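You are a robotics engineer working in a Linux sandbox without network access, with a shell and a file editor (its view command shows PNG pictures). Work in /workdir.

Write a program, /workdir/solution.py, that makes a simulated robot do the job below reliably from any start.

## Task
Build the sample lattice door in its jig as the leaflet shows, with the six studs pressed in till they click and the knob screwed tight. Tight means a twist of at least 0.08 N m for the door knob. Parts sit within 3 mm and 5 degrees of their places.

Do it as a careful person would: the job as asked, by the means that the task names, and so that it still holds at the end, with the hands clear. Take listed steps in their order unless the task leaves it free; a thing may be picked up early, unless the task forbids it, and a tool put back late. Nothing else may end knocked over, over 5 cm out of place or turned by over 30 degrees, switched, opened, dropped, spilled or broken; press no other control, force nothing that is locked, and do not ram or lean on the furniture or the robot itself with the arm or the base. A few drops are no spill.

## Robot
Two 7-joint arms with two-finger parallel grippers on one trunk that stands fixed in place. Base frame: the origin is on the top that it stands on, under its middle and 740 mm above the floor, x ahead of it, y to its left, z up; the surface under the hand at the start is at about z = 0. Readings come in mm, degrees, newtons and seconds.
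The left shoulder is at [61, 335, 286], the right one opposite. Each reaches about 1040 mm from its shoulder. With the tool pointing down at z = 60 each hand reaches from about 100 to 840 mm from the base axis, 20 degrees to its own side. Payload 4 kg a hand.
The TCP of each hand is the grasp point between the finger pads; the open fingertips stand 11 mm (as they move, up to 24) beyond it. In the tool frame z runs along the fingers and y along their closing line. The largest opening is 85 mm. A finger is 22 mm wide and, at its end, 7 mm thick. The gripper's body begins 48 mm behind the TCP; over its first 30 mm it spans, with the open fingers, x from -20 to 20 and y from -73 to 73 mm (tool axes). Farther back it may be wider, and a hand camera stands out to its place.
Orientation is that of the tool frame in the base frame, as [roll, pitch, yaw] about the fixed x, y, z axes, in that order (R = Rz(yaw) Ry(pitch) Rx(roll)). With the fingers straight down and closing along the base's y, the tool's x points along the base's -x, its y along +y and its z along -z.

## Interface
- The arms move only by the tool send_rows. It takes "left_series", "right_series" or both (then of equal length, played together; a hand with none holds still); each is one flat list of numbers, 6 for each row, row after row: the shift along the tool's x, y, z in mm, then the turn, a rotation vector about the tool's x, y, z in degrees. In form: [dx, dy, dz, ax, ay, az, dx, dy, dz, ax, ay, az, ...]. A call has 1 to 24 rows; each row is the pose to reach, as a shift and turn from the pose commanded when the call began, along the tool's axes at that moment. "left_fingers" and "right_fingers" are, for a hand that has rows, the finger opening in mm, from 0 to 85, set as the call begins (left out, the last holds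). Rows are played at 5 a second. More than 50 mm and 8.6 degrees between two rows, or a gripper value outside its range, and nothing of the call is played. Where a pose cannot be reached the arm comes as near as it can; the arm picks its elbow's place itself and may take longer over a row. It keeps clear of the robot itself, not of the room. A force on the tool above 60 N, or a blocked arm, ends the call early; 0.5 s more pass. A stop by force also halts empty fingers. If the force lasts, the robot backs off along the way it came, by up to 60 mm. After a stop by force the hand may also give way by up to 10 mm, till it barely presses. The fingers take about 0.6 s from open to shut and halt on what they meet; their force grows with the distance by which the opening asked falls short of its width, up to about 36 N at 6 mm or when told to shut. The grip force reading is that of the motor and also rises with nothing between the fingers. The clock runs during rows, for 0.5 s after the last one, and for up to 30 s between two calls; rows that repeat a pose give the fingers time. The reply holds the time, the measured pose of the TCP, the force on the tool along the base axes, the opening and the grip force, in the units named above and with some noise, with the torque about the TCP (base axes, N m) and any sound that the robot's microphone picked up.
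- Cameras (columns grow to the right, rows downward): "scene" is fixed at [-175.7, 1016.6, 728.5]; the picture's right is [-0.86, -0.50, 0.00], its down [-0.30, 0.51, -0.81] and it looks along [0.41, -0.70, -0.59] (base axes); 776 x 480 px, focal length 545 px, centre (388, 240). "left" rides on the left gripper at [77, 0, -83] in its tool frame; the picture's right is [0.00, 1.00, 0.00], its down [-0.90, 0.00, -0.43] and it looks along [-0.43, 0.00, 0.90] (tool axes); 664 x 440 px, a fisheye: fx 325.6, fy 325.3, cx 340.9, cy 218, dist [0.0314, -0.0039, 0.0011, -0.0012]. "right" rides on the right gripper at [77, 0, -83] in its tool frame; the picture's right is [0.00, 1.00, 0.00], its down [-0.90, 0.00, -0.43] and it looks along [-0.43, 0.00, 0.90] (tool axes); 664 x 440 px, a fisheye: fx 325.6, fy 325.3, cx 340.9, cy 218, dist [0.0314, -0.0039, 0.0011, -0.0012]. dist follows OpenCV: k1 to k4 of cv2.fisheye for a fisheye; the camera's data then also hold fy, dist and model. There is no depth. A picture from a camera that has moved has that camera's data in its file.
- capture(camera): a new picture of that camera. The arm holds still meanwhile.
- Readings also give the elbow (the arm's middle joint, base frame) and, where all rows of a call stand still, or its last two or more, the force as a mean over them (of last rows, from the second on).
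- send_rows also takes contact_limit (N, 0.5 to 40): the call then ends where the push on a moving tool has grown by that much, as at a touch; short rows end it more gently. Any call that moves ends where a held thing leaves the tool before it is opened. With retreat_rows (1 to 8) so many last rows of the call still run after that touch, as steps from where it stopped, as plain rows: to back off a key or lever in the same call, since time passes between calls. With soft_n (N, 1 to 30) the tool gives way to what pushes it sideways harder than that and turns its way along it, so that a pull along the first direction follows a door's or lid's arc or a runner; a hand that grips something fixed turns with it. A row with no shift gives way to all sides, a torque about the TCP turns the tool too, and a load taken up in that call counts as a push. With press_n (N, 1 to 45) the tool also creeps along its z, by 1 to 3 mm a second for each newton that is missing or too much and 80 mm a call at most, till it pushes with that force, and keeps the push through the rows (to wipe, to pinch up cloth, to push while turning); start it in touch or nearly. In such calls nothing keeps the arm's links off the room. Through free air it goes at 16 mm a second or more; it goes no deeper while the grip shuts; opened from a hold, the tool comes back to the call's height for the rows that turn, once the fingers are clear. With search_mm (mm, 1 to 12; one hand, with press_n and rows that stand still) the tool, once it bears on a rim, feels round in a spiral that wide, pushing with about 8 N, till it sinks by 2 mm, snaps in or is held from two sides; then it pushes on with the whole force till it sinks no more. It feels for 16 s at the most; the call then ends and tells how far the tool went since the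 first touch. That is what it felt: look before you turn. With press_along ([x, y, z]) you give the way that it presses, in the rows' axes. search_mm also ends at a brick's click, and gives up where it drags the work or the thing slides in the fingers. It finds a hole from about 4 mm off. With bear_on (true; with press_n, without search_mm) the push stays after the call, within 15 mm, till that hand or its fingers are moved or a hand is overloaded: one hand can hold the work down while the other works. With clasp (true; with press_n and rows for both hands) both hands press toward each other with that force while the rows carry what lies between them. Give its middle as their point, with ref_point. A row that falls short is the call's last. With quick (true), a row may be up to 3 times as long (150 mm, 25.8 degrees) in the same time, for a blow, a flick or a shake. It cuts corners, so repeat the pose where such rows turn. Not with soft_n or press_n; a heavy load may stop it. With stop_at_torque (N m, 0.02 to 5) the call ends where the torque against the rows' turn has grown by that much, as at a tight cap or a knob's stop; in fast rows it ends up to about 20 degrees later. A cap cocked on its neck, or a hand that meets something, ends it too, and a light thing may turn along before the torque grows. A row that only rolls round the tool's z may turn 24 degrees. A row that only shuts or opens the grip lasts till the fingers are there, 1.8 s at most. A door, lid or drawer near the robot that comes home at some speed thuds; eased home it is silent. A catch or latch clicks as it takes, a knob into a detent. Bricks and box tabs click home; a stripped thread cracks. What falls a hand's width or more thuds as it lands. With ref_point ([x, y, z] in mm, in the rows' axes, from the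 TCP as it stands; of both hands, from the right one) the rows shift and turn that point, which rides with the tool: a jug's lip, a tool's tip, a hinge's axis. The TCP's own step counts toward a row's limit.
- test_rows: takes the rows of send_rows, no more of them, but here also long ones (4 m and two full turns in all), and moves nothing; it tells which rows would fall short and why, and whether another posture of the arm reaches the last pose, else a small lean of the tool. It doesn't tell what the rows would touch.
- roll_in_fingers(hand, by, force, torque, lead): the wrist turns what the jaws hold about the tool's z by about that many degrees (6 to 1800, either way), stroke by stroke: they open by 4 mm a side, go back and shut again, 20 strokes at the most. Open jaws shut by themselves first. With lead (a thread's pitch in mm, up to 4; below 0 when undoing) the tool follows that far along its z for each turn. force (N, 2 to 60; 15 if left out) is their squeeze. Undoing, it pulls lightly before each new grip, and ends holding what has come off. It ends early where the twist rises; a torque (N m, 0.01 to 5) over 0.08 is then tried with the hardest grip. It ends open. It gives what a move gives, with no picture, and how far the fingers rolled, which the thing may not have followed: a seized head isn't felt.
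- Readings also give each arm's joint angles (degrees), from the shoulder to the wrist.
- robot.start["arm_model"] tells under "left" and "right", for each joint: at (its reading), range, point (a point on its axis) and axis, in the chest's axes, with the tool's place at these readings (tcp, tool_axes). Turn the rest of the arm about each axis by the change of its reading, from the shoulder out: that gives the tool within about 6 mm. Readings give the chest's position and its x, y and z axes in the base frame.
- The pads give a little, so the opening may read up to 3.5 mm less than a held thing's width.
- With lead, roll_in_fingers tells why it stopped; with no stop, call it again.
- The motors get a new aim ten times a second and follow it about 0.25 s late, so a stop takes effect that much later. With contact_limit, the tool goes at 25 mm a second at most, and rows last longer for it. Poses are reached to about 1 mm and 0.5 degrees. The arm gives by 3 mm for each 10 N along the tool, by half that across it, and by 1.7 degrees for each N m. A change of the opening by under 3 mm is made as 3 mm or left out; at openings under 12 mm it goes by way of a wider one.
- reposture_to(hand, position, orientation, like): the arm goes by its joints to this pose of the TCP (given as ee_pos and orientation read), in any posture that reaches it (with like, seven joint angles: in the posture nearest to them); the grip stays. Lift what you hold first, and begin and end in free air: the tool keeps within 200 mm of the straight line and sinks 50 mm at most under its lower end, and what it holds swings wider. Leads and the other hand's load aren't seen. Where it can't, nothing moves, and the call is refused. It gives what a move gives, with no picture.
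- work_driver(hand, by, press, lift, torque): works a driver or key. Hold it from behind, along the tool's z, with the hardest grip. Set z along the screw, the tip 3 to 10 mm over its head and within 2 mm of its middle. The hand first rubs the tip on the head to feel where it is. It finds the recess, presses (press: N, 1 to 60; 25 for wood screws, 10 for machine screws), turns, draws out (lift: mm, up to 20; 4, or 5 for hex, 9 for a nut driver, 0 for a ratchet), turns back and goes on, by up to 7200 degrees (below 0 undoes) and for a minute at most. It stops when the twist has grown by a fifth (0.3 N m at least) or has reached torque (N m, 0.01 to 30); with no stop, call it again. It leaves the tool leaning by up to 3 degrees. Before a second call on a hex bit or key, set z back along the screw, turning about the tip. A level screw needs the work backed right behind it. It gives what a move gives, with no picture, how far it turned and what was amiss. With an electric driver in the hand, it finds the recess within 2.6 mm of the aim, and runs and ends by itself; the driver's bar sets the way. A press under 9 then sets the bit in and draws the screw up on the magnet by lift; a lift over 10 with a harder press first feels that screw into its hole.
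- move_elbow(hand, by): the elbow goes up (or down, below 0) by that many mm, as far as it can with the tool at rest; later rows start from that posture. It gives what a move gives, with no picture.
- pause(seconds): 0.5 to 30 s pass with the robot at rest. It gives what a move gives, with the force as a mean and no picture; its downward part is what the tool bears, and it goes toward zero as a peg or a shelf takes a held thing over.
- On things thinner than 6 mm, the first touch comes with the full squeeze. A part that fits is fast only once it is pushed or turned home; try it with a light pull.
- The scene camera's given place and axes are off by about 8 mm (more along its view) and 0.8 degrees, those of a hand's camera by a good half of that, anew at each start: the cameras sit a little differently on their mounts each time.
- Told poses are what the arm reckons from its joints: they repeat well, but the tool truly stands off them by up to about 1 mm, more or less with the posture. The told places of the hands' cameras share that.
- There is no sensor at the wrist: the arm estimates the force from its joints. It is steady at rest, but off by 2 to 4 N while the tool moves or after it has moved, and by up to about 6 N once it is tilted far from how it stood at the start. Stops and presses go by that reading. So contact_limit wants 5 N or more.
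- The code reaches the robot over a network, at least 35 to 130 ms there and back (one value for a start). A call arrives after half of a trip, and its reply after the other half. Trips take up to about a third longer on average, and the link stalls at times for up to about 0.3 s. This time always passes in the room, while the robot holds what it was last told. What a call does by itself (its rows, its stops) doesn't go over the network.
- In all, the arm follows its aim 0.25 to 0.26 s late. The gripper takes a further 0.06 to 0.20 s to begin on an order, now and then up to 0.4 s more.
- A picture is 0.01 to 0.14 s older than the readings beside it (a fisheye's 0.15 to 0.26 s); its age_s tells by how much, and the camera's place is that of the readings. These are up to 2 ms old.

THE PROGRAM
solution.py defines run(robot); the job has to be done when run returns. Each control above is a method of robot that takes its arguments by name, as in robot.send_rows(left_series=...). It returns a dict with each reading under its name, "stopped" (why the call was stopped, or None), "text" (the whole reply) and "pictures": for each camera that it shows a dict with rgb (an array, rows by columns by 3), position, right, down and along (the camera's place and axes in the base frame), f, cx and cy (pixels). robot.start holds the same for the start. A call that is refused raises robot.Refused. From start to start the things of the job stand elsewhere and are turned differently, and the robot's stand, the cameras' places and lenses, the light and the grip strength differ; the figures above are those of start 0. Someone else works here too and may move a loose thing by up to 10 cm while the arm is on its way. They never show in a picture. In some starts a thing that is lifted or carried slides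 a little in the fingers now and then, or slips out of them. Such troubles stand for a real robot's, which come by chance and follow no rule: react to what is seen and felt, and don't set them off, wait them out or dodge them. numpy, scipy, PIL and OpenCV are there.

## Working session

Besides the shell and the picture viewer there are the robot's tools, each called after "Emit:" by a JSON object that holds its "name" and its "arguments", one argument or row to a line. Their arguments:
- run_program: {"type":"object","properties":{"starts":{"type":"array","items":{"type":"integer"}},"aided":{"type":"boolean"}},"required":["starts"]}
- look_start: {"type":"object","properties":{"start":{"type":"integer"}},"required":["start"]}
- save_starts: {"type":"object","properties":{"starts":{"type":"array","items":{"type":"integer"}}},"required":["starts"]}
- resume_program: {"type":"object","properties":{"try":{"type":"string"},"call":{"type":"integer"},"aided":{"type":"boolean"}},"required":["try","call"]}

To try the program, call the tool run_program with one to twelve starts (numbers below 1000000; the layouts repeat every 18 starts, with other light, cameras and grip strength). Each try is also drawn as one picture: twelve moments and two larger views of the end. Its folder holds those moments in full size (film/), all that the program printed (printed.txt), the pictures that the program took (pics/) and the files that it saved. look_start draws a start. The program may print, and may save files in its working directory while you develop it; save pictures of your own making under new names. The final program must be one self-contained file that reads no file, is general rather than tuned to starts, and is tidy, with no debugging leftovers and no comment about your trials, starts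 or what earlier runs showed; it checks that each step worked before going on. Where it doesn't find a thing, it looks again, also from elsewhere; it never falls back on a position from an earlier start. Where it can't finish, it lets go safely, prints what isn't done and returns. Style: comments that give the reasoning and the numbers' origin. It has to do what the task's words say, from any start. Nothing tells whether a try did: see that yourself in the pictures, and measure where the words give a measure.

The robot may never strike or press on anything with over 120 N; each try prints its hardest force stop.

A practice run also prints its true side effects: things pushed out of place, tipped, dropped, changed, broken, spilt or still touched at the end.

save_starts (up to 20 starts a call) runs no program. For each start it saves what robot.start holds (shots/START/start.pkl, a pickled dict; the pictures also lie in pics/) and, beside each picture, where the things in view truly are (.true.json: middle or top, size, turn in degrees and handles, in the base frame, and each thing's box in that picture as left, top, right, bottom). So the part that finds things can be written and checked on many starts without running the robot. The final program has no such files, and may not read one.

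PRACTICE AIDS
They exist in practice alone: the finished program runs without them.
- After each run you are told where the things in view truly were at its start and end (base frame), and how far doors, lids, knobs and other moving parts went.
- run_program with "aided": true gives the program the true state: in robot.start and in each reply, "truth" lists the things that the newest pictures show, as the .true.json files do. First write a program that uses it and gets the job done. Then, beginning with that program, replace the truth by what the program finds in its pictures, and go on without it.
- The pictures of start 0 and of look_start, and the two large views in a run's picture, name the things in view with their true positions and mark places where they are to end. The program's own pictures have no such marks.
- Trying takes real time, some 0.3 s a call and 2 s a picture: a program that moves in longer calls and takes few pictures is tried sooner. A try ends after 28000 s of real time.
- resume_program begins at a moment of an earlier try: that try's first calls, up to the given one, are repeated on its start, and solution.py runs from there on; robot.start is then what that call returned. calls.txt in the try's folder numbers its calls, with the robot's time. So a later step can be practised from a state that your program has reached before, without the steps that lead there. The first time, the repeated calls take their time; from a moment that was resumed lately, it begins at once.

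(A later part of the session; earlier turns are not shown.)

```bash
kill -- -$(cat /tmp/bash_jobs.1000/ed7e8ac0f5ba/pid) 2>/dev/null; sleep 1; ps aux | grep -v grep | grep python | head; cd /workdir; wc -l src/*.py dev/*.py; cat /tmp/bash_jobs.1000/ed7e8ac0f5ba/stdout | tail -30
```

```text
agent     3277 98.1  0.0      0     0 ?        Z    11:29  10:24 [python3.13] <defunct>
agent     3282 98.4  0.0      0     0 ?        Z    11:30  10:24 [python3.13] <defunct>
    91 src/a_geometry.py
   187 src/b_shapes.py
   280 src/c_sight.py
   143 src/d_finding.py
    77 src/e_solids.py
   222 src/f_arms.py
   195 src/g_bench.py
   136 src/h_planning.py
   352 src/i_job.py
    36 dev/base0.py
    40 dev/base1.py
     5 dev/build.py
    22 dev/dbg.py
    11 dev/ex1.py
    14 dev/ex2.py
    38 dev/ex3.py
    22 dev/ex4.py
    29 dev/ex5.py
    23 dev/fake.py
    29 dev/kin0.py
    23 dev/lib.py
    31 dev/m1.py
    11 dev/m2.py
    70 dev/m3.py
    88 dev/meas.py
     6 dev/r_survey.py
     7 dev/t1.py
    13 dev/t10.py
    32 dev/t11.py
    16 dev/t2.py
    21 dev/t3.py
    34 dev/t4.py
    11 dev/t5.py
    18 dev/t6.py
    19 dev/t7.py
    19 dev/t8.py
    21 dev/t9.py
    35 dev/vis0.py
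    16 dev/x1.py
    36 dev/x2.py
    39 dev/x3.py
    46 dev/x4.py
   100 dev/xb.py
  2664 total
```

```bash
cd /workdir; cat src/a_geometry.py src/b_shapes.py src/c_sight.py
```

```text
import functools
import itertools
import math

import cv2
import numpy as np
from scipy.spatial.transform import Rotation

HANDS = ("left", "right")


# ---------------------------------------------------------------------------
# Poses: 4x4 matrices, in mm and degrees
# ---------------------------------------------------------------------------

def at(x=0.0, y=0.0, z=0.0):
    pose = np.eye(4)
    pose[:3, 3] = x, y, z
    return pose


def about(axis, degrees):
    c, s = math.cos(math.radians(degrees)), math.sin(math.radians(degrees))
    i, j = (axis + 1) % 3, (axis + 2) % 3
    pose = np.eye(4)
    pose[i, i], pose[i, j], pose[j, i], pose[j, j] = c, -s, s, c
    return pose


def rx(degrees):
    return about(0, degrees)


def ry(degrees):
    return about(1, degrees)


def rz(degrees):
    return about(2, degrees)


def flat(x, y, yaw, z=0.0):
    return at(x, y, z) @ rz(yaw)


def raised(pose, height):
    return at(z=height) @ pose


def yaw_of(pose):
    return math.degrees(math.atan2(pose[1, 0], pose[0, 0]))


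def inverse(pose):
    back = np.eye(4)
    back[:3, :3] = pose[:3, :3].T
    back[:3, 3] = -pose[:3, :3].T @ pose[:3, 3]
    return back


def apply(pose, points):
    return np.asarray(points, float) @ pose[:3, :3].T + pose[:3, 3]


def step_between(start, end):
    """Shift and rotation vector from one pose to another, in the first one's axes."""
    change = inverse(start) @ end
    return np.r_[change[:3, 3], Rotation.from_matrix(change[:3, :3]).as_rotvec(degrees=True)]


def stepped(pose, step):
    change = at(*step[:3])
    change[:3, :3] = Rotation.from_rotvec(step[3:], degrees=True).as_matrix()
    return pose @ change


def length(vectors):
    return np.linalg.norm(vectors, axis=-1)


def unit(vectors):
    return vectors / np.maximum(length(vectors), 1e-9)[..., None]


def grid_of(*axes):
    """All combinations of the given values, one to a row."""
    return np.stack(np.meshgrid(*axes, indexing="ij"), -1).reshape(-1, len(axes)).astype(float)


DOWN = rx(180)  # fingers down, the camera's side of the hand toward +x


# ---------------------------------------------------------------------------
# Shapes of the things
# ---------------------------------------------------------------------------

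class Blocks:
    """A union of boxes (x0, x1, y0, y1, z0, z1), with round holes (x, y, z) in its top faces."""

    def __init__(self, boxes, holes=(), pitch=2.5):
        self.boxes = np.sort(np.array(boxes, float).reshape(-1, 3, 2), axis=2)
        self.holes = np.array(holes, float).reshape(-1, 3)
        axes, points, tangents = np.eye(3), [], []
        for box, axis, side_i, side_j in itertools.product(self.boxes, range(3), (0, 1), (0, 1)):
            i, j = (axis + 1) % 3, (axis + 2) % 3
            span = box[axis, 1] - box[axis, 0] - 2
            count = max(1, int(span / pitch))
            edge = np.zeros((count, 3))
            edge[:, axis] = box[axis, 0] + 1 + (np.arange(count) + 0.5) / count * span
            edge[:, i], edge[:, j] = box[i, side_i], box[j, side_j]
            # A real edge has material in one of the four quarters round it, or in three.
            filled = sum(self.contains(edge + 0.2 * (a * axes[i] + b * axes[j])).astype(int)
                         for a in (-1, 1) for b in (-1, 1))
            points += list(edge[filled % 2 == 1])
            tangents += [axes[axis]] * int((filled % 2).sum())
        for hole, angle in itertools.product(self.holes, np.arange(12) * math.pi / 6):
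            points.append(hole + HOLE_RADIUS * np.array([math.cos(angle), math.sin(angle), 0]))
            tangents.append([-math.sin(angle), math.cos(angle), 0])
        points, first = np.unique(np.round(points, 2), axis=0, return_index=True)
        self.points, self.tangents = points, np.array(tangents)[first]

    def contains(self, points):
        points = points[:, None]
        return ((points > self.boxes[..., 0]) & (points < self.boxes[..., 1])).all(2).any(1)

    def outline(self, eye):
        seen = ~self.hides(self.points, eye)
        return self.points[seen], self.tangents[seen]

    def hides(self, points, eye, margin=-0.05):
        way = unit(eye - points)[:, None]
        way = np.where(np.abs(way) < 1e-9, 1e-9, way)
        near = (self.boxes[..., 0] - margin - points[:, None]) / way
        far = (self.boxes[..., 1] + margin - points[:, None]) / way
        enter, leave = np.minimum(near, far).max(2), np.maximum(near, far).min(2)
        return ((leave > enter) & (leave > 0)).any(1)


class Turned:
    """A solid of revolution about the z of the frame `axis`, with a profile (radius, z) from the bottom up."""

    def __init__(self, profile, boxes, axis=at()):
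        self.profile, self.axis = np.array(profile, float), axis
        self.boxes = np.array(boxes, float).reshape(-1, 3, 2)

    def contains(self, points, margin=0.0):
        radii, heights = self.profile.T
        limit = np.interp(points[..., 2], heights + 1e-6 * np.arange(len(heights)), radii)
        return ((np.hypot(points[..., 0], points[..., 1]) < limit + margin)
                & (points[..., 2] > heights[0] - margin) & (points[..., 2] < heights[-1] + margin))

    def outline(self, eye):
        """The silhouette: where the line of sight grazes a flank or a rim."""
        eye = apply(inverse(self.axis), eye)
        bearing, distance = math.atan2(eye[1], eye[0]), max(math.hypot(eye[0], eye[1]), 1e-6)
        points, tangents = [], []
        for start, end in zip(self.profile, self.profile[1:]):
            along = unit(end - start)
            cosine = (start[0] - along[0] / (along[1] + 1e-9) * (start[1] - eye[2])) / distance
            if abs(cosine) < 1:
                count = max(1, int(length(end - start) / 1.2))
                for k, side in itertools.product(range(count), (-1, 1)):
                    r, z = start + (end - start) * (k + 0.5) / count
                    angle = bearing + side * math.acos(cosine)
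                    points.append((r * math.cos(angle), r * math.sin(angle), z))
                    tangents.append((along[0] * math.cos(angle), along[0] * math.sin(angle), along[1]))
        for r, z in self.profile[self.profile[:, 0] > 0]:
            for angle in np.linspace(0, 2 * math.pi, int(4 * r) + 4, endpoint=False):
                points.append((r * math.cos(angle), r * math.sin(angle), z))
                tangents.append((-math.sin(angle), math.cos(angle), 0))
        points, tangents = np.array(points), np.array(tangents)
        sight = points[:, None] + unit(eye - points)[:, None] * np.arange(-30, 30, 0.4)[:, None]
        grazing = ~self.contains(sight, -0.08).any(1)
        points, tangents, sight = points[grazing], tangents[grazing], sight[grazing]
        # All tangents get the same sense round the silhouette, so that inside and outside are known.
        beside = 0.6 * unit(np.cross(eye - points, tangents))[:, None]
        wrong = self.contains(sight + beside).sum(1) < self.contains(sight - beside).sum(1)
        return apply(self.axis, points), np.where(wrong[:, None], -tangents, tangents) @ self.axis[:3, :3].T

    def hides(self, points, eye, margin=-0.05):
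        points, eye = apply(inverse(self.axis), points), apply(inverse(self.axis), eye)
        way = unit(eye - points)
        nearest = ((np.array([0, 0, self.profile[:, 1].mean()]) - points) * way).sum(1)
        reach = np.maximum(nearest[:, None] + np.arange(-20, 20, 1.0), 0)
        return self.contains(points[:, None] + way[:, None] * reach[..., None], margin).any(1)


def between(start, end, centres, width):
    """The stretches that remain of start..end when notches of that width are cut out."""
    ends = [start] + [centre + side * width / 2 for centre in centres for side in (-1, 1)] + [end]
    return list(zip(ends[::2], ends[1::2]))


# All sizes below were measured on the parts with the hand cameras.  The door's frame has its origin
# in the middle of the jig, x toward the head rail and y toward the hinge stile.  Each part's frame
# lies in the middle of its underside, with x along its length.
HOLE_RADIUS = 2.7
BOARD_TOP = 12.0
LAP_FLOOR = 10.0  # laps, pockets and ledges all lie at half the frame's thickness
FRAME_TOP = 20.0
STILE_Y = 71.0
RAIL_X = (-156.0, -45.0, 156.0)  # kick, lock and head rail
BAR_Y = (-20.0, 20.0)
BAR_X = (12.25, 55.5, 98.75)
PANEL_X, LATTICE_X = -100.5, 55.5
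PIN_X, PIN_Y, PIN_TOP = -6.0, -2.8, 31.0
STUD_SHANK, STUD_HEAD = 16.2, 12.0
STUD_AXIS = at(z=7) @ ry(90)  # a stud's frame is that of a lying one, with x from the shank to the head


def jig_shape():
    boxes = [(-190, 190, -100, 100, 0, BOARD_TOP),
             (-128, -73, -56.7, 56.7, 11, 16), (-15, 126.2, -56.7, 56.7, 11, 16)]  # the white pads
    for s in (-1, 1):  # the fences
        boxes += [(s * 170.3, s * 185, -82.5, 82.5, 11, 15),
                  (-130.5, -69.5, s * 85.3, s * 99.5, 11, 15), (29.5, 90.5, s * 85.3, s * 99.5, 11, 15)]
    return Blocks(boxes, pitch=4)


def stile_shape(inner):
    """inner: the side (+1 or -1 along y) that has the pockets for the short bars."""
    boxes = [(-170, 170, -14, 14, 0, LAP_FLOOR), (-141.7, -59.4, -14, 14, 1, FRAME_TOP),
             (-30.5, 141.7, -14 * inner, 7.2 * inner, 1, FRAME_TOP)]
    boxes += [(a, b, -14, 14, 1, FRAME_TOP) for a, b in between(-30.5, 141.7, BAR_X, 10.8)]
    if inner > 0:
        boxes.append((PIN_X - 2, PIN_X + 2, PIN_Y - 2, PIN_Y + 2, 1, PIN_TOP))
    return Blocks(boxes, [(x, 0, LAP_FLOOR) for x in RAIL_X])


def rail_shape(right_side, left_side):
    """Each long side (-y, +y) is "plain" or takes the "muntin" (with the panels' ledge) or the "bars"."""
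    boxes = [(-56.8, 56.8, -14, 14, 0, LAP_FLOOR), (-85, 85, -7.2, 7.2, LAP_FLOOR, FRAME_TOP)]
    for s, kind in ((-1, right_side), (1, left_side)):
        centres, width = {"plain": ((), 0), "muntin": ((0,), 16.4), "bars": (BAR_Y, 10.8)}[kind]
        boxes += [(a, b, 0, s * 14, LAP_FLOOR, FRAME_TOP) for a, b in between(-85, 85, centres, width)]
        if kind == "muntin":
            boxes.append((-56.8, 56.8, 0, s * 19, 0, LAP_FLOOR))
    return Blocks(boxes, [(s * STILE_Y, 0, FRAME_TOP) for s in (-1, 1)])


SHAPES = {
    "hinge stile": stile_shape(-1),
    "lock stile": stile_shape(1),
    "kick rail": rail_shape("muntin", "plain"),
    "lock rail": rail_shape("bars", "muntin"),
    "head rail": rail_shape("plain", "bars"),
    "muntin": Blocks([(-47.7, 47.7, -8, 8, 0, 12)]),
    "panel": Blocks([(-41, 41, -24, 24, 0, 6), (-31.8, 31.8, -14.8, 14.8, 1, 17)]),
    "long bar": Blocks([(-93, 93, -5, 5, 0, 5.6)] + [
        (a, b, -5, 5, 1, 12) for a, b in between(-93, 93, (-43.25, 0, 43.25), 11.2)], pitch=2),
    "short bar": Blocks([(-63.6, 63.6, -5, 5, 5.6, 12)] + [
        (a, b, -5, 5, 0, 11) for a, b in between(-63.6, 63.6, BAR_Y, 11)], pitch=2),
    "stud": Turned([(0, -STUD_SHANK), (1.4, -STUD_SHANK), (2.8, -13.5), (2.8, 0), (6.8, 0), (6.8, 7), (6, 9.8),
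                    (3.5, 11.5), (0, STUD_HEAD)],
                   [(-STUD_SHANK, 0, -2.8, 2.8, 4.2, 9.8), (0, STUD_HEAD, -6.8, 6.8, 0, 13.8)], STUD_AXIS),
    "knob": Turned([(0, 0), (6, 0), (6, 14.5), (12, 14.5), (12, 24.5), (10, 26.8), (5.5, 28.5), (0, 29)],
                   [(-6, 6, -6, 6, 0, 14.5), (-12, 12, -12, 12, 14.5, 29)]),
    # The studs' empty rack is no part of the door, but it lies among the parts and resembles them.
    "rack": Blocks([(-111, 111, -16, 16, 0, 20)]),
    "jig": jig_shape(),
}


def fingertip(opening):
    """How far the fingertips stand beyond the TCP: they swing forward as they close (found by touch)."""
    return float(np.interp(opening, (0, 14, 28, 45, 65, 85), (24.8, 25.0, 24.4, 22.6, 18.6, 11.7)))


def finger_boxes(opening):
    """Both fingers with their linkages, as boxes in the tool frame (one hand seen by the other's camera)."""
    y, tip = opening / 2, fingertip(opening)
    one = np.array([(-11, 11, y, y + 7, tip - 38, tip),
                    (-8, 8, y + 6, y + 13.5, tip - 38, tip - 9),
                    (-14, 14, y, y + 28, tip - 56, tip - 33),
                    (-20, 20, y + 2, y + 14, -60, tip - 40),
                    (-19, 19, y + 12, 64 + y / 3.5, -72, tip - 56),
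                    (-38, 38, 0, 40, -100, -72)])
    return np.vstack([one, one * (1, 1, -1, -1, 1, 1)])

# ---------------------------------------------------------------------------
# Pictures, and fitting shapes to the edges in them
# ---------------------------------------------------------------------------

CAMERA_IN_TOOL = at(77, 0, -83) @ ry(-25.5) @ rz(90)  # as the task gives it


class Frame:
    """A pose that a fit may correct."""

    def __init__(self, pose, spread=(0,) * 6):
        self.expect(pose, spread)

    def expect(self, pose, spread):
        """spread: how far the truth may lie from this pose, along and about the frame's own axes."""
        self.pose, self.expected, self.spread = pose, pose, np.array(spread, float)


class Thing(Frame):
    def __init__(self, kind, pose, spread=(0,) * 6):
        super().__init__(pose, spread)
        self.kind = kind

    @property
    def shape(self):
        return SHAPES[self.kind]

    @property
    def place(self):
        return self.pose[:3, 3]

    @property
    def corners(self):
        return apply(self.pose, grid_of(*zip(self.shape.boxes.min((0, 2)), self.shape.boxes.max((0, 2)))))

    def hides(self, points, eye, margin):
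        back = inverse(self.pose)
        return self.shape.hides(apply(back, points), apply(back, eye), margin)


def camera_pose(data):
    pose = at(*data["position"])
    u, _, vt = np.linalg.svd(np.array([data["right"], data["down"], data["along"]], float).T)
    pose[:3, :3] = u @ vt
    return pose


class Picture:
    """A hand camera's picture.  mount: the Frame that corrects the camera's told place on the hand."""

    def __init__(self, data, mount, opening):
        self.rgb = np.asarray(data["rgb"], np.uint8)
        self.focal = np.array([data["f"], data["fy"]], float)
        self.centre = np.array([data["cx"], data["cy"]], float)
        self.distortion = list(data["dist"])
        self.told = camera_pose(data)
        self.mount = mount
        # The arm stands off its told pose by up to 1 mm, differently in each posture.
        self.slack = Frame(at(), (0.5, 0.5, 0.5, 0.1, 0.1, 0.1))
        self.usable = self.without_fingers(opening)

    @property
    def pose(self):
        return self.told @ self.slack.pose @ self.mount.pose

    @property
    def eye(self):
        return self.pose[:3, 3]

    def project(self, points, pose=None):
        x, y, z = np.moveaxis(apply(inverse(self.pose if pose is None else pose), points), -1, 0)
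        radius = np.hypot(x, y) + 1e-9
        angle = np.minimum(np.arctan2(radius, z), 1.5)
        scale = angle * np.polyval(self.distortion[3::-1] + [1], angle * angle) / radius
        return self.centre + self.focal * np.stack([x * scale, y * scale], -1)

    def without_fingers(self, opening):
        """A mask that leaves out the picture's rim, the lens's dark corners and the hand's own fingers."""
        rows, columns = np.indices(self.rgb.shape[:2])
        mask = (np.hypot(columns - self.centre[0], rows - self.centre[1]) < 335).astype(np.uint8)
        mask[:2] = mask[-2:] = mask[:, :2] = mask[:, -2:] = 0
        for box in finger_boxes(opening):
            corners = grid_of(*(np.linspace(low, high, 4) for low, high in box.reshape(3, 2)))
            pixels = self.project(corners, CAMERA_IN_TOOL @ self.mount.pose)
            cv2.fillConvexPoly(mask, cv2.convexHull(np.round(pixels).astype(np.int32)), 0)
        return cv2.erode(mask, np.ones((7, 7), np.uint8))

    def sample(self, image, pixels, interpolation=cv2.INTER_LINEAR):
        """The image's values at a two-dimensional array of pixels."""
        pixels = np.clip(pixels, -9, 3000).astype(np.float32)
        return cv2.remap(image, pixels[..., 0], pixels[..., 1], interpolation)

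    def slopes(self):
        """Per pixel the colour gradient's tensor (xx, xy, yy) and the gradient of yellowness."""
        image = cv2.GaussianBlur(self.rgb.astype(np.float32), (0, 0), 0.7)
        image = np.dstack([image, 200 * yellowness(image)])
        dx, dy = (cv2.Sobel(image, cv2.CV_32F, *order) / 8 for order in ((1, 0), (0, 1)))
        products = [(a[..., :3] * b[..., :3]).sum(2) for a, b in ((dx, dx), (dx, dy), (dy, dy))]
        return np.dstack(products) * self.usable[..., None], np.dstack([dx[..., 3], dy[..., 3]]) * self.usable[..., None]

    def colours(self):
        """Per pixel how surely it is not the green bench (0 to 1), and how much redder and yellower it is."""
        image = cv2.GaussianBlur(self.rgb.astype(np.float32), (0, 0), 0.8)
        logs = np.log(image + 6)
        tint = logs[..., :2] - logs[..., 1:]
        lit = (self.usable > 0) & (image[..., 1] > 35)
        # The colour cast differs by camera and across a picture; the greenest pixels are the bench's.
        tint -= np.median(tint[lit & (tint[..., 0] <= np.percentile(tint[lit, 0], 12))], 0)
        for _ in range(2):
            bench = (lit & (length(tint) < 0.1)).astype(np.float32)[..., None]
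            sums = cv2.blur(cv2.blur(np.dstack([tint * bench, bench]), (91, 91)), (91, 91))
            tint -= sums[..., :2] / (sums[..., 2:] + 0.02)
        # The bench's own mottling reaches 0.07; where red is clipped, the tint tells nothing.
        covered = np.clip((np.hypot(tint[..., 0], 0.7 * tint[..., 1]) - 0.07) / 0.08, 0, 1)
        return np.dstack([np.maximum(covered, image[..., 0] > 245), tint]).astype(np.float32)

    def shows(self, pixels):
        inside = ((pixels >= 0) & (pixels <= np.array(self.usable.shape[::-1]) - 1)).all(-1)
        index = np.round(pixels * inside[..., None]).astype(int)
        return inside & (self.usable[index[..., 1], index[..., 0]] > 0)


def yellowness(colours):
    """0 for grey and about so for the bench, 0.4 for the light wood, 0.8 for brass."""
    return 1 - 3 * (colours[..., 2] + 4) / (colours.sum(-1) + 12)


def may_hide(other, thing, eye):
    """A quick test by the two things' bounds as seen from above the eye's foot."""
    a, b = ((c[:, :2] - eye[:2]) / np.maximum(eye[2] - c[:, 2:], 1) for c in (other.corners, thing.corners))
    return bool((a.min(0) < b.max(0)).all() and (b.min(0) < a.max(0)).all())


class Edges:
    """The edges that a thing should show in a picture, and the contrast found across each of them."""

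    PITCH = 0.5  # pixels between the samples across an edge

    def __init__(self, picture, thing, others):
        self.picture, self.thing = picture, thing
        eye = picture.eye
        local, tangents = thing.shape.outline(apply(inverse(thing.pose), eye))
        points = apply(thing.pose, local)
        pixels = picture.project(points)
        along = picture.project(points + tangents @ thing.pose[:3, :3].T) - pixels
        # Under half a pixel to the millimetre an edge is too far off, or seen too much end on.
        keep = picture.shows(pixels) & (length(along) > 0.5)
        for other in others:
            if other is not thing and keep.any() and may_hide(other, thing, eye):
                keep[keep] = ~other.hides(points[keep], eye, -0.6)
        self.local, self.points, self.pixels = local[keep], points[keep], pixels[keep]
        self.lengthwise = (np.abs(tangents[keep, 0]) > 0.9) & isinstance(thing.shape, Blocks)
        self.along = unit(along[keep])
        self.across = self.along[:, ::-1] * (1, -1)
        self.count = len(self.local)
        if self.count:
            # How far each sample moves across its edge for a millimetre along each base axis.
            self.gradient = np.stack([((picture.project(self.points + axis) - self.pixels) * self.across).sum(1)
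                                      for axis in np.eye(3)], 1)

    def support(self, pixels, chosen=slice(None)):
        """0 to 1 for each sample: how clearly the picture has an edge of that direction at those pixels."""
        x, y = self.across[chosen].T
        if isinstance(self.thing.shape, Turned):
            dx, dy = np.moveaxis(self.picture.sample(self.picture.slopes[1], pixels), -1, 0)
            across, along = np.maximum(dx * x + dy * y, 0), np.abs(dx * y - dy * x)
        else:
            xx, xy, yy = np.moveaxis(self.picture.sample(self.picture.slopes[0], pixels), -1, 0)
            square = np.maximum(xx * x * x + 2 * xy * x * y + yy * y * y, 0)
            across, along = np.sqrt(square), np.sqrt(np.maximum(xx + yy - square, 0))
        clear = np.maximum(across - along, 0)
        return clear / (clear + 8)

    def contrast(self, offsets):
        picture = self.picture
        wider = offsets[0] - 0.75 + self.PITCH * np.arange(len(offsets) + 3)
        line = self.pixels[:, None] + self.across[:, None] * wider[:, None]
        image = picture.rgb.astype(np.float32)
        colours = sum(picture.sample(image, line + k * self.along[:, None], cv2.INTER_CUBIC)
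                      for k in (-1.5, 0, 1.5)) / 3
        if isinstance(self.thing.shape, Turned):
            # Highlights make strong edges inside a brass thing; its lack of blue marks the true outline.
            change = np.maximum(colours[:, :-3, 2] - colours[:, 3:, 2], 0) * 1.5
        else:
            change = length(colours[:, 3:] - colours[:, :-3])
        shown = picture.shows(line)
        return change / 1.5 * shown[:, 3:] * shown[:, :-3]

    def jacobian(self, pose):
        """Pixels across the edge for each mm and degree by which the thing moves in this frame."""
        turning = np.cross(self.points - pose[:3, 3], self.gradient) * math.pi / 180
        return np.hstack([self.gradient @ pose[:3, :3], turning @ pose[:3, :3]])

    def found(self, reach):
        """For each sample the offset of the edge that the picture shows, and how much to trust it."""
        offsets = np.arange(-reach, reach + 0.1, self.PITCH)
        c = self.contrast(offsets)
        peaks = (c[:, 1:-1] >= c[:, 2:]) & (c[:, 1:-1] > c[:, :-2])
        merit = peaks * c[:, 1:-1] * np.exp(-(offsets[1:-1] / reach) ** 2)
        best, rows = merit.argmax(1) + 1, np.arange(self.count)
        before, peak, after = c[rows, best - 1], c[rows, best], c[rows, best + 1]
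        offset = offsets[best] + self.PITCH / 2 * (before - after) / np.minimum(before - 2 * peak + after, -1e-6)
        # Two parallel edges within the blur of each other can't be told apart.
        apart = self.pixels[:, None] - self.pixels
        gap = np.abs((apart * self.across[:, None]).sum(2))
        crowded = ((gap > 0.8) & (gap < 3) & (np.abs((apart * self.along[:, None]).sum(2)) < 4)
                   & (np.abs(self.along @ self.along.T) > 0.9)).any(1)
        trust = np.clip((peak - 4) / 10, 0, 1) * (merit.max(1) > 0) * np.where(crowded, 0.1, 1)
        return np.clip(offset, -reach, reach), trust


def edges_of(pictures, things, others):
    sets = (Edges(picture, thing, others) for picture in pictures for thing in things)
    return [edges for edges in sets if edges.count >= 4]


def search(pictures, thing, others, ranges):
    """Try a grid of poses within the ranges (along and about the thing's axes) and take the best."""
    sets = edges_of(pictures, [thing], others)
    if not sets:
        return
    # Grid steps of about two pixels, which is the width of an edge; coarser if that is too many.
    speed = np.max([np.percentile(np.abs(edges.jacobian(thing.pose)), 90, axis=0) for edges in sets], 0)
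    counts = np.abs(ranges) * speed / 2
    while np.prod(2 * np.ceil(counts) + 1) > 6000:
        counts *= 0.9
    steps = grid_of(*(np.linspace(-r, r, 2 * n + 1) if n else [0] for r, n in zip(ranges, np.ceil(counts).astype(int))))
    turns = Rotation.from_rotvec(steps[:, 3:], degrees=True).as_matrix()
    score = np.zeros(len(steps))
    for edges in sets:
        chosen = slice(None, None, 1 + edges.count // 160)
        moved = np.einsum("hij,nj->hni", turns, edges.local[chosen]) + steps[:, None, :3]
        pixels = edges.picture.project(moved, inverse(thing.pose) @ edges.picture.pose)
        score += edges.support(pixels, chosen).sum(1) * chosen.step
    far = length(steps / np.maximum(ranges, 1e-6))
    thing.pose = stepped(thing.pose, steps[np.argmax(score * (1 - 0.03 * far))])


def agreement(pictures, thing, others):
    """How well the pictures bear the thing out where it is believed to be: (0 to 1, weight of evidence)."""
    sets = edges_of(pictures, [thing], others)
    if sum(edges.count for edges in sets) < 15:
        return 0.0, 0.0
    values = np.concatenate([
        edges.support(edges.pixels + edges.across * np.array([-0.7, 0, 0.7])[:, None, None]).max(0) for edges in sets])
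    # Wood grain passes for an edge along a part, so it is the edges across it that tell parts apart.
    crosswise = values[~np.concatenate([edges.lengthwise for edges in sets])]
    quality = math.sqrt(values.mean() * crosswise.mean()) if len(crosswise) > 5 else 0.8 * values.mean()
    return quality, (crosswise - 0.3).sum()


def refine(pictures, things, free, others=(), reaches=(4, 3, 2, 2)):
    """Robust least squares: move the free frames (things, mounts, slacks) till the things' edges fit."""
    column = {frame: 6 * i + np.arange(6) for i, frame in enumerate(free)}
    stiffness = 1 / np.maximum(np.concatenate([frame.spread for frame in free]), 1e-4) ** 2
    for reach in reaches:
        blocks = []
        for edges in edges_of(pictures, things, others):
            camera = -edges.jacobian(edges.picture.pose)
            slopes = {edges.thing: edges.jacobian(edges.thing.pose),
                      edges.picture.mount: camera, edges.picture.slack: camera}
            frames = [frame for frame in slopes if frame in column]
            if frames:
                blocks.append((np.concatenate([column[frame] for frame in frames]),
                               np.hstack([slopes[frame] for frame in frames]), *edges.found(reach)))
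        strain = np.concatenate([step_between(frame.pose, frame.expected) for frame in free])
        step = np.zeros(len(stiffness))
        for _ in range(6):
            normal, pull = np.diag(stiffness), stiffness * strain
            for index, jacobian, offset, trust in blocks:
                # Neighbouring samples share their errors, so each counts as if good to 1.5 pixels only.
                weight = trust / (1 + ((offset - jacobian @ step[index]) / (reach / 4)) ** 2) / 1.5 ** 2
                normal[np.ix_(index, index)] += (jacobian.T * weight) @ jacobian
                pull[index] += jacobian.T @ (weight * offset)
            step = np.linalg.solve(normal, pull)
        for frame in free:
            frame.pose = stepped(frame.pose, step[column[frame]])
```

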